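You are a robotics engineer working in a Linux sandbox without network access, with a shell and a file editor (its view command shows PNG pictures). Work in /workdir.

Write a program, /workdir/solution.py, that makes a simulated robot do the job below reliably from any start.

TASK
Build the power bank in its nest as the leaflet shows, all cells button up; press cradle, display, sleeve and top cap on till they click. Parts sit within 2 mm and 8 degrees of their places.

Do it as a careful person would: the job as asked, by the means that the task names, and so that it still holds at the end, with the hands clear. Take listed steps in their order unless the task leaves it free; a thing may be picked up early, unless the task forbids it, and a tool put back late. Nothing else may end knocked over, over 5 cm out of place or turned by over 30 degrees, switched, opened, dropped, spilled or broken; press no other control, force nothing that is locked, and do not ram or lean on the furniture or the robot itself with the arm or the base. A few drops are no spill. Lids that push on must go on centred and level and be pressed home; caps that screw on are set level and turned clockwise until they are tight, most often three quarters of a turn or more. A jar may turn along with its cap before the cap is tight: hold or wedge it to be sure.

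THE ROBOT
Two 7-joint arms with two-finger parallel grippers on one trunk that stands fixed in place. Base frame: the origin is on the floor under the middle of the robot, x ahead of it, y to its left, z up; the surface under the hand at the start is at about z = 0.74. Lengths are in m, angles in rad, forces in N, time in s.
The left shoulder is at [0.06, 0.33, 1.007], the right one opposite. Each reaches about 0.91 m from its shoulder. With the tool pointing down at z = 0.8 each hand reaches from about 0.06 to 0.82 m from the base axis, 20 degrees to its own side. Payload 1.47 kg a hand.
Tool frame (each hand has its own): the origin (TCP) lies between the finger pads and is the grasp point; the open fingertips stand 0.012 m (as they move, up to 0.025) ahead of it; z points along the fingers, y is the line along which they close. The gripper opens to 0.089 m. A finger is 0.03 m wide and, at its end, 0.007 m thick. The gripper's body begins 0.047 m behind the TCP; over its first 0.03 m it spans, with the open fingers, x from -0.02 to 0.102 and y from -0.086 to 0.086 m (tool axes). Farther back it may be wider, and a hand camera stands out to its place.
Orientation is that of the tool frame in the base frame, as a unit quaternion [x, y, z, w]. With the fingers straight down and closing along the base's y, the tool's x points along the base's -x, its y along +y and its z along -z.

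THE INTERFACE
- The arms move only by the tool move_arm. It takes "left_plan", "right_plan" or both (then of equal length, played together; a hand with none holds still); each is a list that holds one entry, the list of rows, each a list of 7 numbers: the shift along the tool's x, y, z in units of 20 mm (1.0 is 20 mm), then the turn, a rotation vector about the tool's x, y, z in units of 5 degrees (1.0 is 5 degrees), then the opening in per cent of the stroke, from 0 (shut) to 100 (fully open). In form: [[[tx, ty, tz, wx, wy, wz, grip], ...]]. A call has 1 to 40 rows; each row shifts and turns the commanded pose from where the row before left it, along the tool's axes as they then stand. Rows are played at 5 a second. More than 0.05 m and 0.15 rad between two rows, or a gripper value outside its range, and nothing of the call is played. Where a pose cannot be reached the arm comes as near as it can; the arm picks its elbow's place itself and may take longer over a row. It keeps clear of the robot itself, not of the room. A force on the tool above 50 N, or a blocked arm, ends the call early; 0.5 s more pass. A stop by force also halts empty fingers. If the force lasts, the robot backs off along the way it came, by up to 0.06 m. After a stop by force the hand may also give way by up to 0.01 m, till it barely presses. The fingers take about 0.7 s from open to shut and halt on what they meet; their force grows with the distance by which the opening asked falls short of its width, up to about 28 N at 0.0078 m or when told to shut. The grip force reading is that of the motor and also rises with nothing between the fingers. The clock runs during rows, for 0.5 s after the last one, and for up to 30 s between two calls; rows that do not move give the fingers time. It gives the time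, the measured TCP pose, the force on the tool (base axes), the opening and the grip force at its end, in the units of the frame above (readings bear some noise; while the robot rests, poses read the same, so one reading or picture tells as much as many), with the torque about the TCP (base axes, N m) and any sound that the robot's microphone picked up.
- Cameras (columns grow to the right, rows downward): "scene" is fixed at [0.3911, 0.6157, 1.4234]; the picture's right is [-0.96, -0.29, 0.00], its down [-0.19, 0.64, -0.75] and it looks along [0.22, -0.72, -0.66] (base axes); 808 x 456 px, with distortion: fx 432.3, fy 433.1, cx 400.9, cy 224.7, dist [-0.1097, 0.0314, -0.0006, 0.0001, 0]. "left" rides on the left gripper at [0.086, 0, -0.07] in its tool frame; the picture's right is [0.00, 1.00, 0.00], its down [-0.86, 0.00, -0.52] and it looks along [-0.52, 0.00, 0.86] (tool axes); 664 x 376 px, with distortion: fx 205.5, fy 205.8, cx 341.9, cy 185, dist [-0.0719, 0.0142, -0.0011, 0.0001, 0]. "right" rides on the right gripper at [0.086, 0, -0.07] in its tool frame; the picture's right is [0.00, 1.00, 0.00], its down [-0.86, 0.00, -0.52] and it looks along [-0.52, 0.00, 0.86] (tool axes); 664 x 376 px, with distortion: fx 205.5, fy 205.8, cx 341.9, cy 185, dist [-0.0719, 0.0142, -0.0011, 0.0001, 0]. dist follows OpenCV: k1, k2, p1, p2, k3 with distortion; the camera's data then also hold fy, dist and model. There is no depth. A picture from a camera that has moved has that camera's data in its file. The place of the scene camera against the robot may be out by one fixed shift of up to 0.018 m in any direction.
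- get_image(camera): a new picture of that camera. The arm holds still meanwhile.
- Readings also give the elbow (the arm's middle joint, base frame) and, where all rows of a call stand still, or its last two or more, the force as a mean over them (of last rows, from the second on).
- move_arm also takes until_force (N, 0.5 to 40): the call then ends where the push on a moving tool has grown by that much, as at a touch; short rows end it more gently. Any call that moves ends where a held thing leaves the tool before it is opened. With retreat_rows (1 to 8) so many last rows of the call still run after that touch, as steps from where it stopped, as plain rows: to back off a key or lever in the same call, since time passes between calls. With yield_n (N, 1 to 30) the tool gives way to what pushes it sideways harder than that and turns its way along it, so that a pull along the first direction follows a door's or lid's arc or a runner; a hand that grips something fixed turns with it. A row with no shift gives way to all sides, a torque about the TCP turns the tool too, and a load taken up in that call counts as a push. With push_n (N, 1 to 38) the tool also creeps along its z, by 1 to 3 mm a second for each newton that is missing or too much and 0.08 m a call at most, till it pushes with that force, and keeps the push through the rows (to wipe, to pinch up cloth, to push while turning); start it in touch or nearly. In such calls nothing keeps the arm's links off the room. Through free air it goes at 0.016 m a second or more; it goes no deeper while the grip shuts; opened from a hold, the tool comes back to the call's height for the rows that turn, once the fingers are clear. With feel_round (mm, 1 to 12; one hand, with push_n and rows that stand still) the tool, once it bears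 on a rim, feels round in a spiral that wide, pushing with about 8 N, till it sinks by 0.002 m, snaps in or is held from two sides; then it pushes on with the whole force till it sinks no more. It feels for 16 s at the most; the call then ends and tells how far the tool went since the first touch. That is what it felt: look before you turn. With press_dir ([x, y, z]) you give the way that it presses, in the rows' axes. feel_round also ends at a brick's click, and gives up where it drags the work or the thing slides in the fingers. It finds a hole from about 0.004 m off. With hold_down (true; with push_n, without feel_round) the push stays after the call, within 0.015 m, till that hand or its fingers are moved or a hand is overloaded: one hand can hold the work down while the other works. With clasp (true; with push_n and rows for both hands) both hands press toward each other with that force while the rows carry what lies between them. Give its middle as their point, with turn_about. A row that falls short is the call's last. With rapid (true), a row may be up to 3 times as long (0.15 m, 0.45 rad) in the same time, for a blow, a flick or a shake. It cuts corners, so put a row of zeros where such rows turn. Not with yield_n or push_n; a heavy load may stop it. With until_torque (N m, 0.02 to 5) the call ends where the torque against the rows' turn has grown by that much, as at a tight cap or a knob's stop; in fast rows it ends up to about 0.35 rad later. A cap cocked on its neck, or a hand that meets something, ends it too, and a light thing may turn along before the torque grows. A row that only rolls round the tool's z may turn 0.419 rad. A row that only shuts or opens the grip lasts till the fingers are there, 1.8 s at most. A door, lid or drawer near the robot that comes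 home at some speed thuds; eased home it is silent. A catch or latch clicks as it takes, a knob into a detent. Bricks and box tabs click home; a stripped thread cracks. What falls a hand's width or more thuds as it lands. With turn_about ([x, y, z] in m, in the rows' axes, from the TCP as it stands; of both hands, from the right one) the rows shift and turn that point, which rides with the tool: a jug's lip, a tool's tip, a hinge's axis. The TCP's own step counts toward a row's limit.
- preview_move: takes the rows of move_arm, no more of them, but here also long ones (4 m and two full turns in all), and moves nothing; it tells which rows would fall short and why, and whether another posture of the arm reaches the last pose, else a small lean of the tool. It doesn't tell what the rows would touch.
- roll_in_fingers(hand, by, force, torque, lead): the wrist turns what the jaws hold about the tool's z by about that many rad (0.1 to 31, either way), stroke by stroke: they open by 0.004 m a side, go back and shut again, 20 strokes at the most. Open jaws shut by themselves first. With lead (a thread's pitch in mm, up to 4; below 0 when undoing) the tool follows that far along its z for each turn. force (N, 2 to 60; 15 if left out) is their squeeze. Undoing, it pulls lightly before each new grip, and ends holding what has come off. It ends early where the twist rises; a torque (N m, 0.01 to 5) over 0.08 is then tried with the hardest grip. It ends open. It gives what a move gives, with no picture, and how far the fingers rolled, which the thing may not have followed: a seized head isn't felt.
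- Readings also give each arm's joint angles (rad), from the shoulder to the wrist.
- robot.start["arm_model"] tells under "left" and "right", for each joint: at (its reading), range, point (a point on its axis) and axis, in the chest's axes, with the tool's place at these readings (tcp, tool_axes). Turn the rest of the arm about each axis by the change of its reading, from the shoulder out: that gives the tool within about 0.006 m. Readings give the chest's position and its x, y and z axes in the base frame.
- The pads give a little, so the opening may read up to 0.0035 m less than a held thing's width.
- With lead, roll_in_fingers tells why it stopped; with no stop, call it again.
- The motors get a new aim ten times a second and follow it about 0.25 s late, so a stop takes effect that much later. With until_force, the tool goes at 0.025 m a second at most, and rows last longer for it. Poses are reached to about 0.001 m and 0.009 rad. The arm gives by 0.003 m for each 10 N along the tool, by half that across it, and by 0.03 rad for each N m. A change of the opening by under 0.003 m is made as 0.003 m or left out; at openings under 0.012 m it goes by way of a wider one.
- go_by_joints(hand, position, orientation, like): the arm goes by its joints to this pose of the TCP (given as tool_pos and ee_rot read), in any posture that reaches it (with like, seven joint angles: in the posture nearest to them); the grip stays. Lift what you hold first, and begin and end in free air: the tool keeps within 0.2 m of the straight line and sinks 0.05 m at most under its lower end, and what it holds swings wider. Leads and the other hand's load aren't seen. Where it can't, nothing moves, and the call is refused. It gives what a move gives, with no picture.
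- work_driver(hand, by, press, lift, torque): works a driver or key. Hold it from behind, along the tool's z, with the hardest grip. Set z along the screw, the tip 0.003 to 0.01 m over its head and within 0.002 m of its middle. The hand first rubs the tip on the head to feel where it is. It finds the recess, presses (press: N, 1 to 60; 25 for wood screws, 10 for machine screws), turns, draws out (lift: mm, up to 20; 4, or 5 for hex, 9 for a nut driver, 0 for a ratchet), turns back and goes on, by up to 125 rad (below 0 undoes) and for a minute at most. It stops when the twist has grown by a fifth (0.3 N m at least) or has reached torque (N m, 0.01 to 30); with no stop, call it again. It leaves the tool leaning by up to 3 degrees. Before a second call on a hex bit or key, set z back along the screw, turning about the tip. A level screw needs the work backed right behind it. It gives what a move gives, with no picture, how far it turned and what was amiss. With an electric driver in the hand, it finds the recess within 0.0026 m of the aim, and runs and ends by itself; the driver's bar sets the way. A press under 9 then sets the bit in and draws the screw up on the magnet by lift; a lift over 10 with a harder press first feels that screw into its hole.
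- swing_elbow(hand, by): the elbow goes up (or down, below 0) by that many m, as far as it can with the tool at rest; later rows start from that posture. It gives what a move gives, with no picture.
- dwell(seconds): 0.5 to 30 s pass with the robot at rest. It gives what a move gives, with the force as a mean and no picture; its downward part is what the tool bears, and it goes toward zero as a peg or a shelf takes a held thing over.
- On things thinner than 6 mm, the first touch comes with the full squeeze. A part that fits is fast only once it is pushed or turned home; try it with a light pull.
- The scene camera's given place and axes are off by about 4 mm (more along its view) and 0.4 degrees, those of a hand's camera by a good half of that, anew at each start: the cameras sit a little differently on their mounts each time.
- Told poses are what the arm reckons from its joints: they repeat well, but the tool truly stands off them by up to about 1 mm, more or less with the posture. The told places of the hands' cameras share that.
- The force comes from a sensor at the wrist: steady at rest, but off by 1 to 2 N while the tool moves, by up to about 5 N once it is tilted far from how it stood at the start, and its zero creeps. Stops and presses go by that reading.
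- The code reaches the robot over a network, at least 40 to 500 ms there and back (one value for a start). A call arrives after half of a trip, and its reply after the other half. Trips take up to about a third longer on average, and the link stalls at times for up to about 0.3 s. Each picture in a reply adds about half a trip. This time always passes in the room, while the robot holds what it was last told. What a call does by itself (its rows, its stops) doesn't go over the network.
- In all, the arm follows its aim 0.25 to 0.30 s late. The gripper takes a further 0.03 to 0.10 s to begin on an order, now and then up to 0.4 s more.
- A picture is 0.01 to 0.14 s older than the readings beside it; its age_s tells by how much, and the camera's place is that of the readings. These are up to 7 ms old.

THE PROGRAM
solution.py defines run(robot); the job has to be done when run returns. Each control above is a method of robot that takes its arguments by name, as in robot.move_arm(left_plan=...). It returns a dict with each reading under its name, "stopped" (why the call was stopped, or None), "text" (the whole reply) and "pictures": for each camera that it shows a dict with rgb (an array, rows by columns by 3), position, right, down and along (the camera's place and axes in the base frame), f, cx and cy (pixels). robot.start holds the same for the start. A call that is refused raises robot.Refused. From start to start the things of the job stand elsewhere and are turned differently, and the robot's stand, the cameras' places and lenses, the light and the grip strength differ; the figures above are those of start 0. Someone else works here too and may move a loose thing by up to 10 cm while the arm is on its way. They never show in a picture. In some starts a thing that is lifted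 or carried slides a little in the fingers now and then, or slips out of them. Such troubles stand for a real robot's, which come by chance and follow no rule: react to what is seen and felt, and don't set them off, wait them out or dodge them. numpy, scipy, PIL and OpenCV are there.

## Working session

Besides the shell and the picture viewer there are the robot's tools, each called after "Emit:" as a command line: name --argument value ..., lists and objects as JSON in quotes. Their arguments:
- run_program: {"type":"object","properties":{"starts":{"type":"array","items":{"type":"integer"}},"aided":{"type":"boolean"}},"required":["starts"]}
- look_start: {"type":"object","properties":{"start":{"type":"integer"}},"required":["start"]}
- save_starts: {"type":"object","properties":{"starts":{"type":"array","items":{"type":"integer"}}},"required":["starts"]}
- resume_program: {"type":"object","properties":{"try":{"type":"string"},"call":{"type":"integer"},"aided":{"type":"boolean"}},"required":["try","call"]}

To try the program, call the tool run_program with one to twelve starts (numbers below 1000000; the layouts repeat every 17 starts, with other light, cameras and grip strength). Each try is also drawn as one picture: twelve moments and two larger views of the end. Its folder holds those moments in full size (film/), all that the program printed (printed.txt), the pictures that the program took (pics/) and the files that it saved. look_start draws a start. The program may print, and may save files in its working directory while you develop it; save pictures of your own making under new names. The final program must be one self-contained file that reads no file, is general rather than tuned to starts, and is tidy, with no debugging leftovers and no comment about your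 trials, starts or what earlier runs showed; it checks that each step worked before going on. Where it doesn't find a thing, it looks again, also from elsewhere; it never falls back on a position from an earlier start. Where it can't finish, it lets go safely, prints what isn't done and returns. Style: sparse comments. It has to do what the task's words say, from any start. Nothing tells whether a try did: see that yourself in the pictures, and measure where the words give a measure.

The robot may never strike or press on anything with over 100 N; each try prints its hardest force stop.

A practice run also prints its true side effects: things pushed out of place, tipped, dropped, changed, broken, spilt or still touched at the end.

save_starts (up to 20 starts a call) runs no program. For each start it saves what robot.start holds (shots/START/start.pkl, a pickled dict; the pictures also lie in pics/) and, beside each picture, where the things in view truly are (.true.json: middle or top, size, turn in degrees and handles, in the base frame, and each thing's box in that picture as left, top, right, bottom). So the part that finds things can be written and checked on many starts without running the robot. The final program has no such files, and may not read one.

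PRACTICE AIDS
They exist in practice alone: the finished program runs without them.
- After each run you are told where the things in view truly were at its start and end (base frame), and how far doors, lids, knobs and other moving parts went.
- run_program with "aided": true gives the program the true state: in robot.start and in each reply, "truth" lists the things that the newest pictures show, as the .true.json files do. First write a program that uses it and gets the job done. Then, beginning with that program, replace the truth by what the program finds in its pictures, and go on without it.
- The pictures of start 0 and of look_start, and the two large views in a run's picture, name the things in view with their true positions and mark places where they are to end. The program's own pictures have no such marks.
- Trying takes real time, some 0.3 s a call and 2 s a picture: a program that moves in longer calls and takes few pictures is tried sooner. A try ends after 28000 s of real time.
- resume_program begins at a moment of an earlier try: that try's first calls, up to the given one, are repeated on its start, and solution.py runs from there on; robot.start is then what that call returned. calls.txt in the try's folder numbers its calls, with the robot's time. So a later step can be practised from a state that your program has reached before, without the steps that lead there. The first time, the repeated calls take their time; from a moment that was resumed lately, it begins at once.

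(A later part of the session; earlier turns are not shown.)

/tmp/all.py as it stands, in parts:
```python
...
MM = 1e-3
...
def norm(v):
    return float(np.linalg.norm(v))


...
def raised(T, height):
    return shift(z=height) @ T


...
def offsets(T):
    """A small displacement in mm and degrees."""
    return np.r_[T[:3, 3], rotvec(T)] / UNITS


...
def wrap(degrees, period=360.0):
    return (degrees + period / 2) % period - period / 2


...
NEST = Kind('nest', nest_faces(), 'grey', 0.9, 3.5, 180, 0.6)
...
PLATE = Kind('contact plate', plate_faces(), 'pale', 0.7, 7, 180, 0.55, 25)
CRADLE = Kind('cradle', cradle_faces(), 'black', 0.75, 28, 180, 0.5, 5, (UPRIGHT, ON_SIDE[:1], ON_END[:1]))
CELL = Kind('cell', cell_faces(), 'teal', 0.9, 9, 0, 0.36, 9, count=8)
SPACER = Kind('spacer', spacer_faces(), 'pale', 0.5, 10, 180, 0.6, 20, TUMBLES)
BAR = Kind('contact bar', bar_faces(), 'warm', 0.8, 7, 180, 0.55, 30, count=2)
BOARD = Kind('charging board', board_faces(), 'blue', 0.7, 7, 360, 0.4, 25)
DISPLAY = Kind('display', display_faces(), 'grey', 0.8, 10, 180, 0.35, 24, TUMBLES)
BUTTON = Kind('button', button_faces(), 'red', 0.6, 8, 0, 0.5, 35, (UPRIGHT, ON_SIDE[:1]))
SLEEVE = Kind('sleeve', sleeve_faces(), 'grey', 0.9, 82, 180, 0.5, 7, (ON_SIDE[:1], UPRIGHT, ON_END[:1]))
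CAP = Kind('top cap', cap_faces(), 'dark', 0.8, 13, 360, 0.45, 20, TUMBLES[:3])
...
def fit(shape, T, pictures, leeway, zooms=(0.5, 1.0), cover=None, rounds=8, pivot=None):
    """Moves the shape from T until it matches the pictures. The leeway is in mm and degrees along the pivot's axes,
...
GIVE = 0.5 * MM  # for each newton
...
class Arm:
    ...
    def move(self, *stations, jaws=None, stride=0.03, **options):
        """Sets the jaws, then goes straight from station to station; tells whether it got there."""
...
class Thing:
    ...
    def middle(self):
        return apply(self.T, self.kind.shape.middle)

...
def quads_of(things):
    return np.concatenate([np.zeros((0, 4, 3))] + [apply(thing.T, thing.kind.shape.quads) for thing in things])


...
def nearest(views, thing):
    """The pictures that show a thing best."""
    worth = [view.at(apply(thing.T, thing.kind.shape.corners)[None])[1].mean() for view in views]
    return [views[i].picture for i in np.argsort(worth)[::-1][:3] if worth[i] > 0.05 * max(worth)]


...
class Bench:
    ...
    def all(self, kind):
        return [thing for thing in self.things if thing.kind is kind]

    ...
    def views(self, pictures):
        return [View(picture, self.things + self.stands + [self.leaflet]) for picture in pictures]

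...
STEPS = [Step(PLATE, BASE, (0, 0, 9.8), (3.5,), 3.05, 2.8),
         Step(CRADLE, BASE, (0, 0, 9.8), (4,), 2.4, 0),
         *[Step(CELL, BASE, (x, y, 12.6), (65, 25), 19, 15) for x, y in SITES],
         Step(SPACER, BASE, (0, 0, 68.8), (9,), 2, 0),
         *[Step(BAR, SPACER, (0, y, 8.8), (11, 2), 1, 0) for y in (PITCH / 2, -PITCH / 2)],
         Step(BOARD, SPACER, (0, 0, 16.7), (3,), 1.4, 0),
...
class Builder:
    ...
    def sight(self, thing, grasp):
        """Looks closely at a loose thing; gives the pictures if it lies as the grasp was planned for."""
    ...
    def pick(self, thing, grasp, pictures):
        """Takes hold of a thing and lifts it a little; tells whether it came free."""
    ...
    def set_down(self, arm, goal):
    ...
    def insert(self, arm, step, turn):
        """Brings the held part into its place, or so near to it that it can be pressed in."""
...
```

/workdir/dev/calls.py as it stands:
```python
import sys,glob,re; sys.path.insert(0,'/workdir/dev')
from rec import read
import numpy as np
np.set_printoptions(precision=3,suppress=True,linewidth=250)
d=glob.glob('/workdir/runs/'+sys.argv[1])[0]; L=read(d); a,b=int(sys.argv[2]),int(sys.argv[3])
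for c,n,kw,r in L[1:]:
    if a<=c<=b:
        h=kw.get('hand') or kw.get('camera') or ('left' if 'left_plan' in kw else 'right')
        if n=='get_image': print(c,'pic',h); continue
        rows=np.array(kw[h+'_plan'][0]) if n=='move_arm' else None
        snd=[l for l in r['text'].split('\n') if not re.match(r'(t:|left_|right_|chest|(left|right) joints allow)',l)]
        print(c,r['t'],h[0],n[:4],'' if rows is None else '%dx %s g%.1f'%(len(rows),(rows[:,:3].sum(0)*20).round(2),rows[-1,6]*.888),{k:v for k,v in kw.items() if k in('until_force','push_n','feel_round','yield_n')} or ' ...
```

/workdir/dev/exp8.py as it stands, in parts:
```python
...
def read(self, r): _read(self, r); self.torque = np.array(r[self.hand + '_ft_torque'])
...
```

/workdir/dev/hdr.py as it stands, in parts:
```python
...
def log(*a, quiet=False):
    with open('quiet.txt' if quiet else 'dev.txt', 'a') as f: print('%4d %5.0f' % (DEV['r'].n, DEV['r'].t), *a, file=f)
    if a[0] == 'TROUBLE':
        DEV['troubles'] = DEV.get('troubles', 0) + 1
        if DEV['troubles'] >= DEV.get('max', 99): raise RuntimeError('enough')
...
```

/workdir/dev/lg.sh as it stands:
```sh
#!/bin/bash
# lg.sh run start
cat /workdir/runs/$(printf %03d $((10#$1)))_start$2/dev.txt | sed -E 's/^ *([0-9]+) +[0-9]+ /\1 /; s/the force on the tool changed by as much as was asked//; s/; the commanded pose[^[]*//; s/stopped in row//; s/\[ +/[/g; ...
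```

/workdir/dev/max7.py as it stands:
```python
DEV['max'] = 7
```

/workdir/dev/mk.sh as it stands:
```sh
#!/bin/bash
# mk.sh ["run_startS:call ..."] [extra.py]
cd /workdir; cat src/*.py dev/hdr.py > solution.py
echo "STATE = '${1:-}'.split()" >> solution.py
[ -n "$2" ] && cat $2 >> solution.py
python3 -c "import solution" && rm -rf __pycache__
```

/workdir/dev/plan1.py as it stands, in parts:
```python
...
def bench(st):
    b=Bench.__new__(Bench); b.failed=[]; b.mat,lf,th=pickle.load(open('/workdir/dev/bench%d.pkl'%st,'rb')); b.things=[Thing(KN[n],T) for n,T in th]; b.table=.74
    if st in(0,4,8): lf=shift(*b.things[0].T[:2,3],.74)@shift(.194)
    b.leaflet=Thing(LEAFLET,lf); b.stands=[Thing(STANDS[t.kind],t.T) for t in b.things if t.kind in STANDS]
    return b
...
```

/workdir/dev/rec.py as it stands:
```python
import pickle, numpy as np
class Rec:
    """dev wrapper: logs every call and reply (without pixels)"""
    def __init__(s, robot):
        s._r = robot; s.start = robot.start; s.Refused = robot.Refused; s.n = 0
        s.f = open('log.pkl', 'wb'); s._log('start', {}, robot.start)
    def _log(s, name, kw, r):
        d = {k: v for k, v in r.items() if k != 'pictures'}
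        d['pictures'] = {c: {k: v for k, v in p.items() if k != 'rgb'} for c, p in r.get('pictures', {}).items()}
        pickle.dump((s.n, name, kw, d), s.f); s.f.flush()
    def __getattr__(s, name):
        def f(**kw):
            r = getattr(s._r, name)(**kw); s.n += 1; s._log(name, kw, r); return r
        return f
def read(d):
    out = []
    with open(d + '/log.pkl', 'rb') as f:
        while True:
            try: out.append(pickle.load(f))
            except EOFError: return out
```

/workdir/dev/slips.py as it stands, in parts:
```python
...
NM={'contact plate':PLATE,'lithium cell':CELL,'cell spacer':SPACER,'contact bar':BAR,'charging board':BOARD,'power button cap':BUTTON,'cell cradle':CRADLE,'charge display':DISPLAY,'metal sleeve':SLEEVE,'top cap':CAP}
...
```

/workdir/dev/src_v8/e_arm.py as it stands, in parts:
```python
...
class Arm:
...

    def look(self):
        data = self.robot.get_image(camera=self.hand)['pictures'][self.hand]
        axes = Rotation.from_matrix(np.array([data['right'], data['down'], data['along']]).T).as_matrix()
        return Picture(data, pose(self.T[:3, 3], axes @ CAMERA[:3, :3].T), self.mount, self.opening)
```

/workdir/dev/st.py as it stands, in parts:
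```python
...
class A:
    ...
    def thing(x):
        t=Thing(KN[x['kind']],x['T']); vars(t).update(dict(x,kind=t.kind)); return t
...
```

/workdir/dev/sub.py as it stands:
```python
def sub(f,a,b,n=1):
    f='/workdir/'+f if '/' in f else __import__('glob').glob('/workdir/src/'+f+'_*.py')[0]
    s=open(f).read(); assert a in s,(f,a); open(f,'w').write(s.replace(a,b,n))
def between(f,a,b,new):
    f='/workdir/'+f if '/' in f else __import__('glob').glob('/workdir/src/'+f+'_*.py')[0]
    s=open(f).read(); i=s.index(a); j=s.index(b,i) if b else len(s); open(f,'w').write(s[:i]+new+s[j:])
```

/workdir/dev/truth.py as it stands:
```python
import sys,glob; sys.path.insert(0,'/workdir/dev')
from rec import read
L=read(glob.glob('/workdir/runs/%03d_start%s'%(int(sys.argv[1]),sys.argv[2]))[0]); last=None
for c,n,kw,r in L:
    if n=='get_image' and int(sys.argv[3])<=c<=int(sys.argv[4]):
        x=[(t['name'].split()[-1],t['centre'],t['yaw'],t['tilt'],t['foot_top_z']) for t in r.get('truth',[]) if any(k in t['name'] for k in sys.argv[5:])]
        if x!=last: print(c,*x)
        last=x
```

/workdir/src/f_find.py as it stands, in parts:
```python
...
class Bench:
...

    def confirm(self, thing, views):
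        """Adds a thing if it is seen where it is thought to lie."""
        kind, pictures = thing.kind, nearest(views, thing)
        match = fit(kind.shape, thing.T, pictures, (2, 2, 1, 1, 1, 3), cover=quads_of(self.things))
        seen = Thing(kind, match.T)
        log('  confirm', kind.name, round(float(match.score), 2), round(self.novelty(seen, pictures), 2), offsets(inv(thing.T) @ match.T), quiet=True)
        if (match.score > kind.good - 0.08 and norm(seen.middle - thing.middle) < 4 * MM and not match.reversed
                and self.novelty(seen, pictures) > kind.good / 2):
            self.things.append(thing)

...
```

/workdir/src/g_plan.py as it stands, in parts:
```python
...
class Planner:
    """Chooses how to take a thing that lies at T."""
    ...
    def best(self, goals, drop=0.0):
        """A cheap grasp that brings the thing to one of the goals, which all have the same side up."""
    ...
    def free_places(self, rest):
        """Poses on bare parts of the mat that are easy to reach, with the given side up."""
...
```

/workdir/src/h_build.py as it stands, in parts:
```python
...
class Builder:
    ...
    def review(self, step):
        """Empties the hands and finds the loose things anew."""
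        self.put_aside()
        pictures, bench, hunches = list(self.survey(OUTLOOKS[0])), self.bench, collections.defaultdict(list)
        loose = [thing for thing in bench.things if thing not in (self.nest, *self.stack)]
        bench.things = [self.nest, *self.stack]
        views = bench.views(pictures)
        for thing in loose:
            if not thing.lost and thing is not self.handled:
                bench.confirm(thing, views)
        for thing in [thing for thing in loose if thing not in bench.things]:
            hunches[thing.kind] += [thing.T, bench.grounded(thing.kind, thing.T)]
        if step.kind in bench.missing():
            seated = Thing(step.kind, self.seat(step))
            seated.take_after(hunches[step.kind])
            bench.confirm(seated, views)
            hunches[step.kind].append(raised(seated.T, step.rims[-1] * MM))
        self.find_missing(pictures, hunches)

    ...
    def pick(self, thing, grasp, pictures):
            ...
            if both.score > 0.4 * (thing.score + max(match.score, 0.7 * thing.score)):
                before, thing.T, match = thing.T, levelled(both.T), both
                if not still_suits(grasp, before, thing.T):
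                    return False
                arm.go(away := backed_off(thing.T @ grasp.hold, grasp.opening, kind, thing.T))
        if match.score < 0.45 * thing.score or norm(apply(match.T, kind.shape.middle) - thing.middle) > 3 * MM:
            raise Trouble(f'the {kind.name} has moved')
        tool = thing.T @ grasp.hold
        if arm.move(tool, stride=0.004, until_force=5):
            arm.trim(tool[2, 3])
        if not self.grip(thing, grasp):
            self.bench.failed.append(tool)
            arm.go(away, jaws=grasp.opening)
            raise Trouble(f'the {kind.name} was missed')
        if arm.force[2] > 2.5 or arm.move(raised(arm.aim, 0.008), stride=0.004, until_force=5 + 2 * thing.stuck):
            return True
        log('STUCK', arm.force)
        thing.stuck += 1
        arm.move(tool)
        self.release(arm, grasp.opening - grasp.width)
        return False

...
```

```bash
cd /workdir && W=420 python3 dev/calls.py 040_start10 52 57; W=100 python3 dev/calls.py 040_start10 58 72 | cut -c1-110; python3 dev/truth.py 40 10 50 76 lithium | sed 's/(.cell., //g' | cut -c1-330
```

```text
52 97.6 l go_b   [649.2 -68.  856.7] [-0.4, 0.2, -0.8] w88.7  
53 99.5 l move 3x [0. 0. 0.] g0.0  [649.4 -67.7 856.7] [-0.3, 0.2, -0.4] w0.0  
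54 104.1 l move 23x [  0.   -23.47  87.6 ] g0.0 {'until_force': 4} [649.8 -68.1 788.3] [-0.4, 0.4, 0.1] w0.0  stopped in row 20 (left hand): the force on the tool changed by as much as was asked; the commanded pose now lies on the row's line, as far along as the tool got
55 106.3 l move 10x [0. 0. 0.] g0.0 {'push_n': 38} [649.5 -65.2 787.1] [-6.4, 6.3, 4.0] w0.3  stops so far: 1, the hardest at 52 N | stopped in row 8 (left hand): the force on the tool passed its limit at 52 N (the readings are from after the stop); the commanded pose is now the measured one
56 pic right
57 107.5 r move 2x [ 0.  0. -2.] g0.0  [ 673.3 -210.7  806. ] [-1.0, 1.9, -1.4] w18.0  stops so far: 1, the hardest at 52 N
58 pic right
59 108.7 r move 2x [ 0.  0. -2.] g0.0  [ 673.3 -210.8  806. ] [-0.1, 2.5, -6.1] w18.0  stops so far: 1, the ha
60 109.8 r move 2x [ 0.  0. -2.] g0.0  [ 673.4 -210.8  806.1] [-1.8, 1.8, -10.1] w18.0  stops so far: 1, the h
61 110.8 r move 2x [ 0.  0. -2.] g0.0  [ 672.5 -211.3  806.4] [-2.0, 1.8, -13.4] w18.0  stops so far: 1, the h
62 111.9 r move 2x [ 0.  0. -2.] g0.0  [ 672.7 -211.3  808.5] [-2.1, 1.2, -14.5] w18.0  stops so far: 1, the h
63 pic right
64 113.2 r move 2x [ 0.  0. -2.] g0.0  [ 672.8 -211.3  809.9] [-0.7, 1.5, -15.9] w18.0  stops so far: 1, the h
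65 114.2 r move 2x [ 0.  0. -2.] g0.0  [ 672.7 -211.5  811. ] [-0.2, 1.5, -16.5] w18.0  stops so far: 1, the h
66 115.3 r move 2x [ 0.  0. -2.] g0.0  [ 672.3 -211.4  812.4] [0.4, 1.6, -17.8] w18.0  stops so far: 1, the ha
67 116.4 r move 2x [ 0.  0. -2.] g0.0  [ 672.8 -211.4  813.8] [0.2, 0.8, -18.4] w18.0  stops so far: 1, the ha
68 pic right
69 137.1 r dwel   [ 672.4 -211.6  815. ] [1.4, -1.9, -17.1] w18.0  stops so far: 1, the hardest at 52 N
70 pic right
71 139.4 r move 3x [ 0.  0. 18.] g30.0  [ 674.3 -211.2  804.8] [0.2, -0.2, 0.1] w29.9  stops so far: 1, the ha
72 140.7 r move 2x [0. 0. 0.] g0.0  [ 674.3 -211.9  805.2] [0.2, -2.0, 0.4] w18.0  stops so far: 1, the hardes
51 [0.673, -0.21, 0.781], 20.0, 0, [0.748, 0.813]) [0.605, -0.117, 0.778], 24.0, 0, [0.746, 0.811]) [0.731, -0.098, 0.778], 130.0, 0, [0.746, 0.811]) [0.731, -0.28, 0.778], -61.0, 0, [0.746, 0.811]) [0.643, 0.057, 0.778], -56.0, 0, [0.746, 0.811]) [0.573, -0.195, 0.778], 29.0, 0, [0.746, 0.811]) [0.732, -0.183, 0.778], -69.0, 0,
63 [0.673, -0.21, 0.783], 20.0, 0, [0.75, 0.815]) [0.605, -0.117, 0.78], 23.0, 0, [0.748, 0.813]) [0.731, -0.098, 0.78], 130.0, 0, [0.748, 0.813]) [0.731, -0.28, 0.781], -61.0, 0, [0.748, 0.813]) [0.643, 0.057, 0.78], -56.0, 0, [0.747, 0.812]) [0.573, -0.195, 0.78], 29.0, 0, [0.748, 0.813]) [0.732, -0.183, 0.78], -69.0, 0, [0.74
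68 [0.672, -0.211, 0.788], 21.0, 0, [0.756, 0.821]) [0.605, -0.117, 0.784], 23.0, 1, [0.752, 0.817]) [0.731, -0.098, 0.784], 130.0, 1, [0.751, 0.817]) [0.73, -0.28, 0.786], -61.0, 1, [0.754, 0.819]) [0.643, 0.057, 0.782], -56.0, 1, [0.749, 0.815]) [0.572, -0.195, 0.785], 29.0, 1, [0.753, 0.818]) [0.731, -0.183, 0.785], -69.0, 1,
70 [0.672, -0.211, 0.789], 21.0, 0, [0.757, 0.822]) [0.604, -0.118, 0.783], 23.0, 1, [0.75, 0.816]) [0.731, -0.099, 0.783], 130.0, 1, [0.75, 0.815]) [0.73, -0.281, 0.785], -61.0, 1, [0.752, 0.817]) [0.643, 0.056, 0.781], -56.0, 1, [0.749, 0.814]) [0.572, -0.196, 0.784], 29.0, 1, [0.751, 0.816]) [0.731, -0.184, 0.784], -69.0, 1, 
75 [0.672, -0.211, 0.784], 19.0, 0, [0.752, 0.817]) [0.604, -0.118, 0.778], 23.0, 0, [0.746, 0.811]) [0.73, -0.099, 0.778], 130.0, 0, [0.746, 0.811]) [0.73, -0.281, 0.778], -61.0, 0, [0.746, 0.811]) [0.643, 0.056, 0.778], -56.0, 0, [0.746, 0.811]) [0.572, -0.196, 0.778], 29.0, 0, [0.746, 0.811]) [0.731, -0.184, 0.778], -69.0, 0,
```

```bash
cd /workdir && python3 - <<'E'
import sys; sys.path.insert(0,'dev')
from sub import *
sub('e',"    def look(self):",'''    def ease_out(self):
        """Draws out a thing that sits tight by a light, steady pull; tells whether it came free."""
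        start = self.T[2, 3]
        for waits in range(100):
            self.move(raised(self.aim, GIVE * np.clip(10.5 + self.force[2], -4, 10)), stride=2 * MM)
            log('  ease', round((self.T[2, 3] - start) / MM, 1), self.force, round(self.opening / MM, 1), quiet=waits % 4)
            if waits and self.force[2] > -2.5:
                return True
            if not 0.1 * (waits - 10) < (self.T[2, 3] - start) / MM < 32:
                break
            self.read(self.robot.dwell(seconds=15))
        return False

    def look(self):''')
sub('h',"""until_force=5 + 2 * thing.stuck):
            return True
""","""until_force=5):
            return True
        if thing.stuck and arm.ease_out():
            return True
""")
E
cat > dev/exp9.py <<'E'
def build(self):
    cell = min(self.bench.all(CELL), key=lambda t: norm(t.middle[:2] - (0.673, -0.21))); cell.stuck = 1
    P = Planner(self.bench, self.arms, cell); g, = P.best(P.free_places(np.eye(4)))
    log('free', self.pick(cell, g, self.sight(cell, g))); g.arm.look(); self.set_down(g.arm, g.goal); g.arm.look()
Builder.build = build
E
dev/mk.sh "040_start10:44" dev/exp9.py
```

```text
(no output)
```

Emit:
resume_program --try "040_start10" --call 44 --aided true

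```text
start 10: the program ran to its end; ended at 331 s after 49 calls; force stops 0; side effects: none; picture: runs/041_start10/film.png
truly, at the start (base frame, m): contact plate middle [0.495, 0.145, 0.755], turned -90.0 degrees; lithium cell middle [0.673, -0.21, 0.781], turned 20.0 degrees; lithium cell middle [0.605, -0.117, 0.778], turned 24.0 degrees; lithium cell middle [0.731, -0.098, 0.778], turned 130.0 degrees; lithium cell middle [0.731, -0.28, 0.778], turned -61.0 degrees; lithium cell middle [0.643, 0.057, 0.778], turned -56.0 degrees; lithium cell middle [0.573, -0.195, 0.778], turned 29.0 degrees; lithium cell middle [0.732, -0.183, 0.778], turned -69.0 degrees; lithium cell middle [0.559, -0.28, 0.778], turned 131.0 degrees; cell spacer middle [0.703, 0.177, 0.756], turned 147.0 degrees; contact bar middle [0.485, 0.27, 0.758], turned -90.0 degrees; contact bar middle [0.53, 0.27, 0.758], turned -90.0 degrees; charging board middle [0.6, 0.27, 0.76], turned -90.0 degrees; power button cap middle [0.642, -0.019, 0.751], turned -10.0 degrees; cell cradle middle [0.572, 0.166, 0.76], turned 47.0 degrees; charge display middle [0.597, 0.354, 0.751], turned -142.0 degrees
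truly, at the end (base frame, m): contact plate middle [0.494, 0.145, 0.755], turned -90.0 degrees; lithium cell middle [0.508, -0.228, 0.778], turned 110.0 degrees; lithium cell middle [0.603, -0.117, 0.778], turned 23.0 degrees; lithium cell middle [0.729, -0.099, 0.778], turned 130.0 degrees; lithium cell middle [0.728, -0.281, 0.778], turned -61.0 degrees; lithium cell middle [0.642, 0.057, 0.778], turned -56.0 degrees; lithium cell middle [0.571, -0.195, 0.778], turned 29.0 degrees; lithium cell middle [0.73, -0.184, 0.778], turned -69.0 degrees; lithium cell middle [0.557, -0.28, 0.778], turned 130.0 degrees; cell spacer middle [0.702, 0.176, 0.756], turned 147.0 degrees; contact bar middle [0.485, 0.27, 0.758], turned -90.0 degrees; contact bar middle [0.53, 0.27, 0.758], turned -90.0 degrees; charging board middle [0.6, 0.27, 0.76], turned -90.0 degrees; power button cap middle [0.641, -0.019, 0.751], turned -11.0 degrees; cell cradle middle [0.571, 0.166, 0.76], turned 46.0 degrees; charge display middle [0.597, 0.354, 0.751], turned -142.0 degrees
not done: contact plate, cradle, cell, cell, cell, cell, cell, cell, cell, cell, spacer, contact bar, contact bar, charging board, display, button, sleeve, top cap
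```

```bash
cd /workdir && W=190 dev/lg.sh 41 10
```

```text
49 sight cell 0.72 [0.38 0.32 0.04 -0. 0. 0.] [672.85 -210.35 778.61] 0.0 1
51 last look 0.68 [1.28 0.92 0.02 -0.09 0.08 0.]
51 BOTH 0.69 [-0.21 -0.71 2.21 -0.37 0.06 0.]
54 gripped 18.0 [0.33 0.37 -0.16] [-0.2 -0.2 0.5]
56 ease 0.0 [0.2 -1.2 -10.2] 18.0
64 ease 4.9 [-1.1 -1. -9.2] 18.0
72 ease 9.3 [0.8 0.1 -9.7] 18.0
80 ease 13.9 [-1. -0.9 -9.7] 18.0
82 free True
87 in hand cell [0.61 0.59 0.59 0.57 0.56 0.55 0.21 0.19] [0.71 0.02 0.09 -1.62 -0.07 0.01]
89 set down [0.09 -0.34 -1.12] [0.4 -0.3 0.3]
93 END cpu 2
```

```bash
cd /workdir && python3 - <<'E'
import sys; sys.path.insert(0,'dev')
from sub import *
sub('f',"    def confirm(self",'''    def follow(self, nest, pictures):
        """Moves all things along with the nest if the mat under them has slid."""
        others = [thing for thing in self.things if thing is not nest]
        match = fit(NEST.shape, nest.T, nearest(self.views(pictures), nest), (5, 5, 0, 0, 0, 2), cover=quads_of(others))
        log('  follow', round(float(match.score), 2), offsets(inv(nest.T) @ match.T), quiet=norm((match.T - nest.T)[:2, 3]) < 1.5 * MM)
        if match.score > NEST.good / 2 and norm((match.T - nest.T)[:2, 3]) > 2 * MM:
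            correction = match.T @ inv(nest.T)
            for thing in self.things + self.stands:
                thing.T = correction @ thing.T

    def confirm(self''')
sub('h',"""        loose = [thing for thing in bench.things if thing not in (self.nest, *self.stack)]
""","""        bench.follow(self.nest, pictures)
        loose = [thing for thing in bench.things if thing not in (self.nest, *self.stack)]
""")
E
cp -r src dev/src_v9; dev/mk.sh "" dev/max7.py
```

```text
(no output)
```

Emit:
run_program --starts '[93,94,95,96,97,98,99,100,101,102,103,104]' --aided true

```text
start 93: the program ran to its end; ended at 836 s after 494 calls; force stops 0; side effects: none; picture: runs/042_start93/film.png
truly, at the start (base frame, m): contact plate middle [0.545, 0.095, 0.755], turned -90.0 degrees; lithium cell middle [0.786, -0.137, 0.778], turned 116.0 degrees; lithium cell middle [0.789, -0.183, 0.778], turned -142.0 degrees; lithium cell middle [0.644, -0.201, 0.778], turned -144.0 degrees; lithium cell middle [0.7, -0.261, 0.778], turned -90.0 degrees; lithium cell middle [0.632, -0.158, 0.778], turned 171.0 degrees; lithium cell middle [0.709, -0.096, 0.778], turned 75.0 degrees; lithium cell middle [0.775, -0.038, 0.778], turned -56.0 degrees; lithium cell middle [0.663, -0.362, 0.778], turned 7.0 degrees; cell spacer middle [0.738, 0.039, 0.756], turned 45.0 degrees; contact bar middle [0.535, 0.22, 0.758], turned -90.0 degrees; contact bar middle [0.58, 0.22, 0.758], turned -90.0 degrees; charging board middle [0.65, 0.22, 0.76], turned -90.0 degrees; power button cap middle [0.646, -0.103, 0.751], turned -88.0 degrees; cell cradle middle [0.644, 0.074, 0.76], turned 70.0 degrees; charge display middle [0.759, 0.29, 0.751], turned 44.0 degrees
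truly, at the end (base frame, m): cell cradle middle [0.621, -0.035, 0.77], turned 90.0 degrees; charge display middle [0.621, -0.041, 0.838], turned 90.0 degrees; metal sleeve middle [0.621, -0.035, 0.797], turned 90.0 degrees; top cap middle [0.621, -0.035, 0.841], turned -90.0 degrees
the button was missed; looking again
the power bank is built

start 94: the program ran to its end; ended at 665 s after 423 calls; force stops 0; side effects: none; picture: runs/042_start94/film.png
truly, at the start (base frame, m): contact plate middle [0.495, 0.095, 0.755], turned -90.0 degrees; lithium cell middle [0.602, -0.176, 0.778], turned 123.0 degrees; lithium cell middle [0.566, -0.253, 0.778], turned -76.0 degrees; lithium cell middle [0.654, -0.034, 0.778], turned 113.0 degrees; lithium cell middle [0.596, -0.291, 0.778], turned 165.0 degrees; lithium cell middle [0.717, 0.073, 0.778], turned 141.0 degrees; lithium cell middle [0.626, -0.246, 0.778], turned -157.0 degrees; lithium cell middle [0.7, -0.027, 0.778], turned -41.0 degrees; lithium cell middle [0.706, -0.338, 0.778], turned -69.0 degrees; cell spacer middle [0.654, 0.077, 0.756], turned 101.0 degrees; contact bar middle [0.485, 0.22, 0.758], turned -90.0 degrees; contact bar middle [0.53, 0.22, 0.758], turned -90.0 degrees; charging board middle [0.6, 0.22, 0.76], turned -90.0 degrees; power button cap middle [0.657, 0.0, 0.751], turned 58.0 degrees; cell cradle middle [0.549, 0.117, 0.76], turned -90.0 degrees; charge display middle [0.565, 0.31, 0.749], turned -136.0 degrees
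truly, at the end (base frame, m): metal sleeve middle [0.57, -0.034, 0.797], turned 91.0 degrees; top cap middle [0.57, -0.034, 0.841], turned -89.0 degrees
the power bank is built

start 95: the program ran to its end; ended at 1113 s after 563 calls; force stops 0; side effects: none; picture: runs/042_start95/film.png
truly, at the start (base frame, m): contact plate middle [0.495, 0.145, 0.755], turned -90.0 degrees; lithium cell middle [0.673, -0.21, 0.781], turned 20.0 degrees; lithium cell middle [0.605, -0.117, 0.778], turned 24.0 degrees; lithium cell middle [0.731, -0.098, 0.778], turned 130.0 degrees; lithium cell middle [0.731, -0.28, 0.778], turned -61.0 degrees; lithium cell middle [0.643, 0.057, 0.778], turned -56.0 degrees; lithium cell middle [0.573, -0.195, 0.778], turned 29.0 degrees; lithium cell middle [0.732, -0.183, 0.778], turned -69.0 degrees; lithium cell middle [0.559, -0.28, 0.778], turned 131.0 degrees; cell spacer middle [0.703, 0.177, 0.756], turned 147.0 degrees; contact bar middle [0.485, 0.27, 0.758], turned -90.0 degrees; contact bar middle [0.53, 0.27, 0.758], turned -90.0 degrees; charging board middle [0.6, 0.27, 0.76], turned -90.0 degrees; cell cradle middle [0.572, 0.166, 0.76], turned 47.0 degrees; charge display middle [0.597, 0.354, 0.751], turned -142.0 degrees; metal sleeve middle [0.454, -0.123, 0.769], turned -108.0 degrees
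truly, at the end (base frame, m): charging board middle [0.57, 0.015, 0.837], turned -90.0 degrees; power button cap middle [0.57, -0.014, 0.838], turned -82.0 degrees; charge display middle [0.57, 0.009, 0.838], turned 90.0 degrees; metal sleeve middle [0.571, 0.015, 0.797], turned 90.0 degrees; top cap middle [0.571, 0.015, 0.841], turned -90.0 degrees
the sleeve was missed; looking again
the power bank is built

start 96: the program ran to its end; ended at 1084 s after 531 calls; force stops 0; side effects: none; picture: runs/042_start96/film.png
truly, at the start (base frame, m): contact plate middle [0.495, 0.095, 0.755], turned -90.0 degrees; lithium cell middle [0.698, -0.074, 0.778], turned -65.0 degrees; lithium cell middle [0.67, -0.027, 0.778], turned 118.0 degrees; lithium cell middle [0.564, -0.251, 0.778], turned -117.0 degrees; lithium cell middle [0.642, -0.335, 0.778], turned 79.0 degrees; lithium cell middle [0.692, 0.016, 0.778], turned 20.0 degrees; lithium cell middle [0.643, -0.07, 0.778], turned -130.0 degrees; lithium cell middle [0.717, -0.03, 0.778], turned -160.0 degrees; lithium cell middle [0.606, -0.32, 0.778], turned -101.0 degrees; cell spacer middle [0.69, 0.087, 0.756], turned 170.0 degrees; contact bar middle [0.485, 0.22, 0.758], turned -90.0 degrees; contact bar middle [0.53, 0.22, 0.758], turned -90.0 degrees; charging board middle [0.6, 0.22, 0.76], turned -90.0 degrees; power button cap middle [0.617, -0.009, 0.751], turned -63.0 degrees; cell cradle middle [0.589, 0.123, 0.76], turned 108.0 degrees; charge display middle [0.704, 0.222, 0.751], turned 148.0 degrees
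truly, at the end (base frame, m): charging board middle [0.57, -0.035, 0.837], turned -90.0 degrees; charge display middle [0.57, -0.041, 0.838], turned 90.0 degrees; metal sleeve middle [0.571, -0.035, 0.797], turned 90.0 degrees; top cap middle [0.571, -0.035, 0.841], turned -89.0 degrees
the charging board slipped out of the fingers; looking again
the power bank is built

start 97: the program ran to its end; ended at 769 s after 442 calls; force stops 0; side effects: none; picture: runs/042_start97/film.png
truly, at the start (base frame, m): contact plate middle [0.495, 0.145, 0.755], turned -90.0 degrees; lithium cell middle [0.556, -0.083, 0.778], turned -123.0 degrees; lithium cell middle [0.762, -0.024, 0.77], turned -13.0 degrees; lithium cell middle [0.574, -0.139, 0.778], turned 155.0 degrees; lithium cell middle [0.687, -0.26, 0.778], turned 178.0 degrees; lithium cell middle [0.688, 0.074, 0.778], turned -128.0 degrees; lithium cell middle [0.638, -0.04, 0.778], turned 47.0 degrees; lithium cell middle [0.738, 0.045, 0.778], turned -179.0 degrees; lithium cell middle [0.598, -0.268, 0.778], turned -55.0 degrees; cell spacer middle [0.701, 0.184, 0.756], turned -36.0 degrees; contact bar middle [0.485, 0.27, 0.758], turned -90.0 degrees; contact bar middle [0.53, 0.27, 0.758], turned -90.0 degrees; charging board middle [0.6, 0.27, 0.76], turned -90.0 degrees; cell cradle middle [0.57, 0.145, 0.76], turned -90.0 degrees; charge display middle [0.655, 0.281, 0.751], turned -173.0 degrees; metal sleeve middle [0.37, -0.023, 0.763], turned 7.0 degrees
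truly, at the end (base frame, m): contact plate middle [0.57, 0.015, 0.757], turned -90.0 degrees; lithium cell middle [0.559, 0.046, 0.791], turned 47.0 degrees; cell spacer middle [0.57, 0.016, 0.825], turned -90.0 degrees; contact bar middle [0.559, 0.016, 0.828], turned -90.0 degrees; charging board middle [0.57, 0.016, 0.837], turned -90.0 degrees; power button cap middle [0.57, -0.013, 0.838], turned 44.0 degrees; cell cradle middle [0.57, 0.016, 0.77], turned -90.0 degrees; charge display middle [0.57, 0.01, 0.838], turned 90.0 degrees; metal sleeve middle [0.57, 0.016, 0.797], turned 90.0 degrees; top cap middle [0.57, 0.016, 0.841], turned -90.0 degrees
the power bank is built

start 98: the program ran to its end; ended at 877 s after 465 calls; force stops 0; side effects: none; picture: runs/042_start98/film.png
truly, at the start (base frame, m): contact plate middle [0.545, 0.045, 0.755], turned -90.0 degrees; lithium cell middle [0.626, -0.19, 0.778], turned 23.0 degrees; lithium cell middle [0.64, -0.249, 0.778], turned -82.0 degrees; lithium cell middle [0.759, -0.131, 0.778], turned 54.0 degrees; lithium cell middle [0.643, -0.392, 0.778], turned -3.0 degrees; lithium cell middle [0.707, -0.073, 0.778], turned -50.0 degrees; lithium cell middle [0.66, -0.301, 0.778], turned -15.0 degrees; lithium cell middle [0.716, -0.017, 0.778], turned 75.0 degrees; lithium cell middle [0.783, -0.321, 0.778], turned -123.0 degrees; cell spacer middle [0.744, 0.064, 0.756], turned -115.0 degrees; contact bar middle [0.535, 0.17, 0.758], turned -90.0 degrees; contact bar middle [0.58, 0.17, 0.758], turned -90.0 degrees; charging board middle [0.65, 0.17, 0.76], turned -90.0 degrees; cell cradle middle [0.644, 0.072, 0.76], turned -101.0 degrees; charge display middle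 [0.727, 0.233, 0.751], turned -86.0 degrees; metal sleeve middle [0.457, -0.186, 0.767], turned 85.0 degrees
truly, at the end (base frame, m): cell spacer middle [0.62, -0.085, 0.825], turned 91.0 degrees; charging board middle [0.621, -0.085, 0.837], turned -89.0 degrees; power button cap middle [0.621, -0.114, 0.838], turned -111.0 degrees; cell cradle middle [0.62, -0.085, 0.77], turned -90.0 degrees; charge display middle [0.621, -0.091, 0.838], turned -89.0 degrees; metal sleeve middle [0.62, -0.085, 0.797], turned 91.0 degrees; top cap middle [0.62, -0.085, 0.841], turned -89.0 degrees
the spacer was missed; looking again
the power bank is built

start 99: the program ran to its end; ended at 723 s after 420 calls; force stops 0; side effects: none; picture: runs/042_start99/film.png
truly, at the start (base frame, m): contact plate middle [0.495, 0.095, 0.755], turned -90.0 degrees; lithium cell middle [0.734, 0.079, 0.778], turned -127.0 degrees; lithium cell middle [0.725, -0.051, 0.778], turned 130.0 degrees; lithium cell middle [0.58, -0.126, 0.778], turned 54.0 degrees; lithium cell middle [0.7, -0.343, 0.778], turned -163.0 degrees; lithium cell middle [0.622, -0.258, 0.778], turned -154.0 degrees; lithium cell middle [0.718, -0.104, 0.778], turned 72.0 degrees; lithium cell middle [0.636, 0.022, 0.778], turned -157.0 degrees; lithium cell middle [0.754, -0.324, 0.772], turned 111.0 degrees; cell spacer middle [0.634, -0.055, 0.756], turned 89.0 degrees; contact bar middle [0.485, 0.22, 0.758], turned -90.0 degrees; contact bar middle [0.53, 0.22, 0.758], turned -90.0 degrees; charging board middle [0.6, 0.22, 0.76], turned -90.0 degrees; power button cap middle [0.581, 0.159, 0.751], turned -46.0 degrees; cell cradle middle [0.57, 0.095, 0.76], turned -90.0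 degrees; charge display middle [0.579, 0.302, 0.751], turned -42.0 degrees
truly, at the end (base frame, m): lithium cell middle [0.56, -0.066, 0.791], turned -135.0 degrees; lithium cell middle [0.58, -0.066, 0.791], turned 90.0 degrees; cell spacer middle [0.57, -0.035, 0.825], turned 90.0 degrees; charging board middle [0.57, -0.035, 0.837], turned -90.0 degrees; cell cradle middle [0.57, -0.035, 0.77], turned -90.0 degrees; charge display middle [0.57, -0.041, 0.838], turned -90.0 degrees; metal sleeve middle [0.57, -0.035, 0.797], turned 90.0 degrees; top cap middle [0.57, -0.035, 0.841], turned -90.0 degrees
the power bank is built

start 100: the program ran to its end; ended at 787 s after 475 calls; force stops 0; side effects: none; picture: runs/042_start100/film.png
truly, at the start (base frame, m): contact plate middle [0.495, 0.195, 0.755], turned -90.0 degrees; lithium cell middle [0.554, -0.087, 0.778], turned 111.0 degrees; lithium cell middle [0.692, 0.014, 0.778], turned 92.0 degrees; lithium cell middle [0.562, -0.051, 0.778], turned 162.0 degrees; lithium cell middle [0.739, -0.176, 0.778], turned -146.0 degrees; lithium cell middle [0.59, -0.089, 0.778], turned 86.0 degrees; lithium cell middle [0.731, -0.029, 0.778], turned 20.0 degrees; lithium cell middle [0.629, 0.1, 0.778], turned 104.0 degrees; lithium cell middle [0.647, -0.199, 0.778], turned -46.0 degrees; cell spacer middle [0.712, 0.144, 0.756], turned -71.0 degrees; contact bar middle [0.485, 0.32, 0.758], turned -90.0 degrees; contact bar middle [0.53, 0.32, 0.758], turned -90.0 degrees; charging board middle [0.6, 0.32, 0.76], turned -90.0 degrees; power button cap middle [0.727, 0.067, 0.751], turned 55.0 degrees; cell cradle middle [0.57, 0.195, 0.76], turned -90.0 degrees; charge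 display middle [0.72, 0.367, 0.751], turned 115.0 degrees
truly, at the end (base frame, m): charging board middle [0.57, 0.065, 0.837], turned -91.0 degrees; power button cap middle [0.57, 0.036, 0.838], turned 44.0 degrees; charge display middle [0.57, 0.059, 0.838], turned 89.0 degrees; metal sleeve middle [0.571, 0.065, 0.797], turned 89.0 degrees; top cap middle [0.571, 0.065, 0.841], turned -91.0 degrees
the power bank is built

start 101: the program ran to its end; ended at 808 s after 435 calls; force stops 0; side effects: none; picture: runs/042_start101/film.png
truly, at the start (base frame, m): contact plate middle [0.545, 0.195, 0.755], turned -90.0 degrees; lithium cell middle [0.746, 0.195, 0.778], turned -103.0 degrees; lithium cell middle [0.625, -0.087, 0.778], turned -12.0 degrees; lithium cell middle [0.778, 0.019, 0.778], turned -60.0 degrees; lithium cell middle [0.765, -0.252, 0.778], turned 154.0 degrees; lithium cell middle [0.731, 0.01, 0.778], turned -119.0 degrees; lithium cell middle [0.783, 0.107, 0.778], turned 99.0 degrees; lithium cell middle [0.615, -0.009, 0.778], turned -135.0 degrees; lithium cell middle [0.685, -0.257, 0.778], turned -172.0 degrees; cell spacer middle [0.709, 0.097, 0.756], turned 156.0 degrees; contact bar middle [0.535, 0.32, 0.758], turned -90.0 degrees; contact bar middle [0.58, 0.32, 0.758], turned -90.0 degrees; charging board middle [0.65, 0.32, 0.76], turned -90.0 degrees; cell cradle middle [0.62, 0.195, 0.76], turned -90.0 degrees; charge display middle [0.707, 0.4, 0.751], turned -37.0 degrees; metal sleeve middle [0.544, -0.244, 0.769], turned 12.0 degrees
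truly, at the end (base frame, m): charging board middle [0.62, 0.065, 0.837], turned -89.0 degrees; power button cap middle [0.621, 0.035, 0.838], turned 129.0 degrees; charge display middle [0.62, 0.059, 0.838], turned -89.0 degrees; metal sleeve middle [0.62, 0.065, 0.797], turned 91.0 degrees; top cap middle [0.62, 0.065, 0.841], turned -90.0 degrees
the power bank is built

start 102: the program ran to its end; ended at 652 s after 410 calls; force stops 0; side effects: none; picture: runs/042_start102/film.png
truly, at the start (base frame, m): contact plate middle [0.545, 0.095, 0.755], turned -90.0 degrees; lithium cell middle [0.636, -0.116, 0.778], turned -35.0 degrees; lithium cell middle [0.765, -0.083, 0.778], turned 90.0 degrees; lithium cell middle [0.702, -0.06, 0.778], turned 75.0 degrees; lithium cell middle [0.727, -0.321, 0.778], turned -96.0 degrees; lithium cell middle [0.611, -0.195, 0.778], turned 100.0 degrees; lithium cell middle [0.675, -0.224, 0.778], turned -164.0 degrees; lithium cell middle [0.777, -0.048, 0.778], turned -34.0 degrees; lithium cell middle [0.688, -0.343, 0.778], turned 12.0 degrees; cell spacer middle [0.702, 0.056, 0.756], turned 105.0 degrees; contact bar middle [0.535, 0.22, 0.758], turned -90.0 degrees; contact bar middle [0.58, 0.22, 0.758], turned -90.0 degrees; charging board middle [0.65, 0.22, 0.76], turned -90.0 degrees; power button cap middle [0.786, 0.185, 0.751], turned -137.0 degrees; cell cradle middle [0.62, 0.095, 0.76], turned -90.0 degrees; charge display middle [0.626, 0.318, 0.745], turned 22.0 degrees
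truly, at the end (base frame, m): cell cradle middle [0.62, -0.035, 0.77], turned -90.0 degrees; metal sleeve middle [0.62, -0.035, 0.797], turned 90.0 degrees; top cap middle [0.62, -0.035, 0.841], turned -90.0 degrees
the power bank is built

start 103: the program ran to its end; ended at 880 s after 519 calls; force stops 0; side effects: none; picture: runs/042_start103/film.png
truly, at the start (base frame, m): contact plate middle [0.495, 0.145, 0.755], turned -90.0 degrees; lithium cell middle [0.621, -0.125, 0.778], turned 166.0 degrees; lithium cell middle [0.732, 0.035, 0.778], turned -177.0 degrees; lithium cell middle [0.568, -0.186, 0.778], turned -28.0 degrees; lithium cell middle [0.73, -0.246, 0.778], turned 179.0 degrees; lithium cell middle [0.729, -0.12, 0.778], turned 6.0 degrees; lithium cell middle [0.621, -0.05, 0.778], turned 30.0 degrees; lithium cell middle [0.61, -0.183, 0.778], turned 137.0 degrees; lithium cell middle [0.685, -0.253, 0.778], turned 20.0 degrees; cell spacer middle [0.671, 0.054, 0.756], turned -60.0 degrees; contact bar middle [0.485, 0.27, 0.758], turned -90.0 degrees; contact bar middle [0.53, 0.27, 0.758], turned -90.0 degrees; charging board middle [0.6, 0.27, 0.76], turned -90.0 degrees; power button cap middle [0.733, 0.192, 0.751], turned 35.0 degrees; cell cradle middle [0.65, 0.159, 0.76], turned 111.0 degrees; charge display middle [0.652, 0.362, 0.749], turned -114.0 degrees
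truly, at the end (base frame, m): metal sleeve middle [0.57, 0.015, 0.797], turned 90.0 degrees; top cap middle [0.57, 0.015, 0.841], turned -91.0 degrees
the power bank is built

start 104: the program ran to its end; ended at 842 s after 493 calls; force stops 0; side effects: none; picture: runs/042_start104/film.png
truly, at the start (base frame, m): contact plate middle [0.495, 0.145, 0.755], turned -90.0 degrees; lithium cell middle [0.692, -0.018, 0.778], turned 59.0 degrees; lithium cell middle [0.638, -0.025, 0.778], turned -165.0 degrees; lithium cell middle [0.739, 0.033, 0.778], turned 79.0 degrees; lithium cell middle [0.655, -0.304, 0.778], turned 73.0 degrees; lithium cell middle [0.652, 0.022, 0.778], turned -6.0 degrees; lithium cell middle [0.578, -0.098, 0.778], turned -131.0 degrees; lithium cell middle [0.564, -0.142, 0.778], turned -80.0 degrees; lithium cell middle [0.698, -0.239, 0.778], turned -132.0 degrees; cell spacer middle [0.682, 0.112, 0.756], turned -171.0 degrees; contact bar middle [0.485, 0.27, 0.758], turned -90.0 degrees; contact bar middle [0.53, 0.27, 0.758], turned -90.0 degrees; charging board middle [0.6, 0.27, 0.76], turned -90.0 degrees; power button cap middle [0.7, 0.188, 0.751], turned -147.0 degrees; cell cradle middle [0.57, 0.145, 0.76], turned -90.0 degrees; charge display middle [0.555, 0.347, 0.751], turned -56.0 degrees
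truly, at the end (base frame, m): charging board middle [0.57, 0.015, 0.837], turned -90.0 degrees; power button cap middle [0.57, -0.014, 0.838], turned -180.0 degrees; charge display middle [0.57, 0.009, 0.838], turned -90.0 degrees; metal sleeve middle [0.57, 0.015, 0.797], turned 90.0 degrees; top cap middle [0.57, 0.015, 0.841], turned -90.0 degrees
the power bank is built
```

```bash
cd /workdir && cat > dev/verify.py <<'E'
import sys; sys.path.insert(0,'/workdir/dev')
from slips import *
Z={PLATE:.757,CRADLE:.770,CELL:.791,SPACER:.825,BAR:.828,BOARD:.837,DISPLAY:.838,BUTTON:.838,SLEEVE:.797,CAP:.841}
for d in sorted(glob.glob('/workdir/runs/%03d_*'%int(sys.argv[1]))):
    L=read(d); T=[(c,t) for c,n,kw,r in L for t in r.get('truth',[]) if t['name'] in NM]
    p=next(t['centre'] for c,t in T if NM[t['name']] is PLATE); N=np.array([p[0]+.075,p[1]-.13]); out=[]; worst=(0,'')
    for s in STEPS:
        xy=N+np.array([s.place[1],-s.place[0]])*MM
        t=[t for c,t in T if NM[t['name']] is s.kind and (s.kind.count==1 or norm(t['centre'][:2]-xy)<.009)]
        if not t: out.append(s.kind.name+' unseen'); continue
        t=t[-1]; e=(t['centre']-np.r_[xy,Z[s.kind]])/MM; yaw=wrap(t['yaw']+90,s.kind.period or 1e-3); worst=max(worst,(round(norm(e),1),s.kind.name))
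        if norm(e)>1.7 or t['tilt']>3 or abs(yaw)>3: out.append('%s %s tilt %d yaw %.0f'%(s.kind.name,e.round(1),t['tilt'],yaw))
    print(d.split('/')[-1],worst,*out,sep=' | ')
E
python3 dev/verify.py 42; for s in 93 95 98; do W=140 dev/lg.sh 42 $s | grep -B7 -A3 "was missed"; echo; done; grep -h follow runs/042*/quiet.txt runs/042*/dev.txt; grep -c "thud" runs/042*/dev.txt | grep -v ":0"
```

```text
042_start100 | (1.0, 'sleeve') | top cap unseen
042_start101 | (1.5, 'button')
042_start102 | (0.4, 'cell') | sleeve unseen | top cap unseen
042_start103 | (1.0, 'contact plate') | top cap unseen
042_start104 | (0.9, 'cell') | sleeve unseen | top cap unseen
042_start93 | (1.4, 'button') | button [-1.  -0.1  1. ] tilt 69 yaw -0 | top cap unseen
042_start94 | (1.3, 'button')
042_start95 | (83.0, 'sleeve') | sleeve [ 2.  1. 83.] tilt 0 yaw 1 | top cap unseen
042_start96 | (1.0, 'spacer') | top cap unseen
042_start97 | (252.3, 'top cap') | top cap [-127. -199.  -89.] tilt 0 yaw 78
042_start98 | (328.4, 'top cap') | top cap [ -51. -312.  -89.] tilt 0 yaw 115
042_start99 | (1.0, 'contact bar') | sleeve unseen | top cap unseen
333 >>> heard: snap
333 push [612.14 -41.82 2.94] 0.7 [1.4 -1. 11.4] 1 
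335 == STEP 15 button cpu 57
335 grasp right direct 4.7 [-10.39 -6. 30.31] 0 9
340 sight button 0.65 [0.67 -0.59 0. 0. -0. 0.] [646.36 -101.96 751.37] 0.0 1
342 last look 0.56 [-0.1 -0.24 0. -0. 0. 0.]
343 NOT REACHED [0.26 0.34 -2.07] [-0.4 -1. 1.1]
344 TROUBLE the button was missed
379 HUNT button True 0.64 [645.87 -102.54 751.34] 180 [646.69 -101.94 750.6] 9.7
379 == STEP 15 button cpu 76
379 grasp right direct 5.8 [-0. -12. 30.31] 10 9

397 == STEP 16 sleeve cpu 62
397 grasp right direct 11.3 [-24. 22.86 41.] 4 82
397 grasp left direct 3.6 [12. 0. 85.05] 0 47
404 sight sleeve 0.71 [0.4 2.68 -1.34 2.11 0.17 -0.28] [452.59 -121.07 766.88] 89.4 2
406 last look 0.7 [1.65 0.14 1.16 0.03 -0.57 1.23]
406 BOTH 0.7 [0.37 1.22 -0.16 0.46 0.02 0.97]
408 NOT REACHED [0.25 0.4 -12.02] [0.6 0. 1.8]
409 TROUBLE the sleeve was missed
444 HUNT sleeve True 0.65 [452.22 -120.34 766.03] 92 [453.53 -123.83 767.87] 88.9
444 == STEP 16 sleeve cpu 163
444 grasp right direct 10.3 [16.2 -22.71 41.] 11 82

236 inspect cell 0.66 [-0.07 0.25 -0.21 -0.15 -0.24 -0.] 0.48
236 == STEP 10 spacer cpu 42
236 grasp left direct 5.8 [0. 1.09 16.57] 10 83
241 sight spacer 0.84 [1.14 1. -0.1 0. 0. -0.03] [743.38 65.14 756.12] 0.0 1
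243 last look 0.22 [2.6 -1.04 0.01 0.11 -0.13 1.16]
243 BOTH 0.72 [0.06 0.15 -1.05 0.96 -0.32 -0.01]
247 gripped 74.4 [1.34 -2.2 -4.01] [-0.6 1.6 4.5]
248 TROUBLE the spacer was missed
283 HUNT spacer True 0.85 [727.62 128.09 756.14] 0 [727.93 128.1 756.22] 0.0
283 == STEP 10 spacer cpu 56
283 grasp left direct 1.3 [-0. 0. 26.02] 0 42

 371   612   follow 0.76 [-0.21  0.11  0.   -0.    0.   -0.01]
 436   852   follow 0.78 [ 0.78  0.04 -0.   -0.   -0.    0.04]
 324   641   follow 0.69 [-0.46 -0.18 -0.   -0.    0.   -0.02]
 275   478   follow 0.77 [-0.01 -0.06 -0.    0.   -0.    0.11]
```

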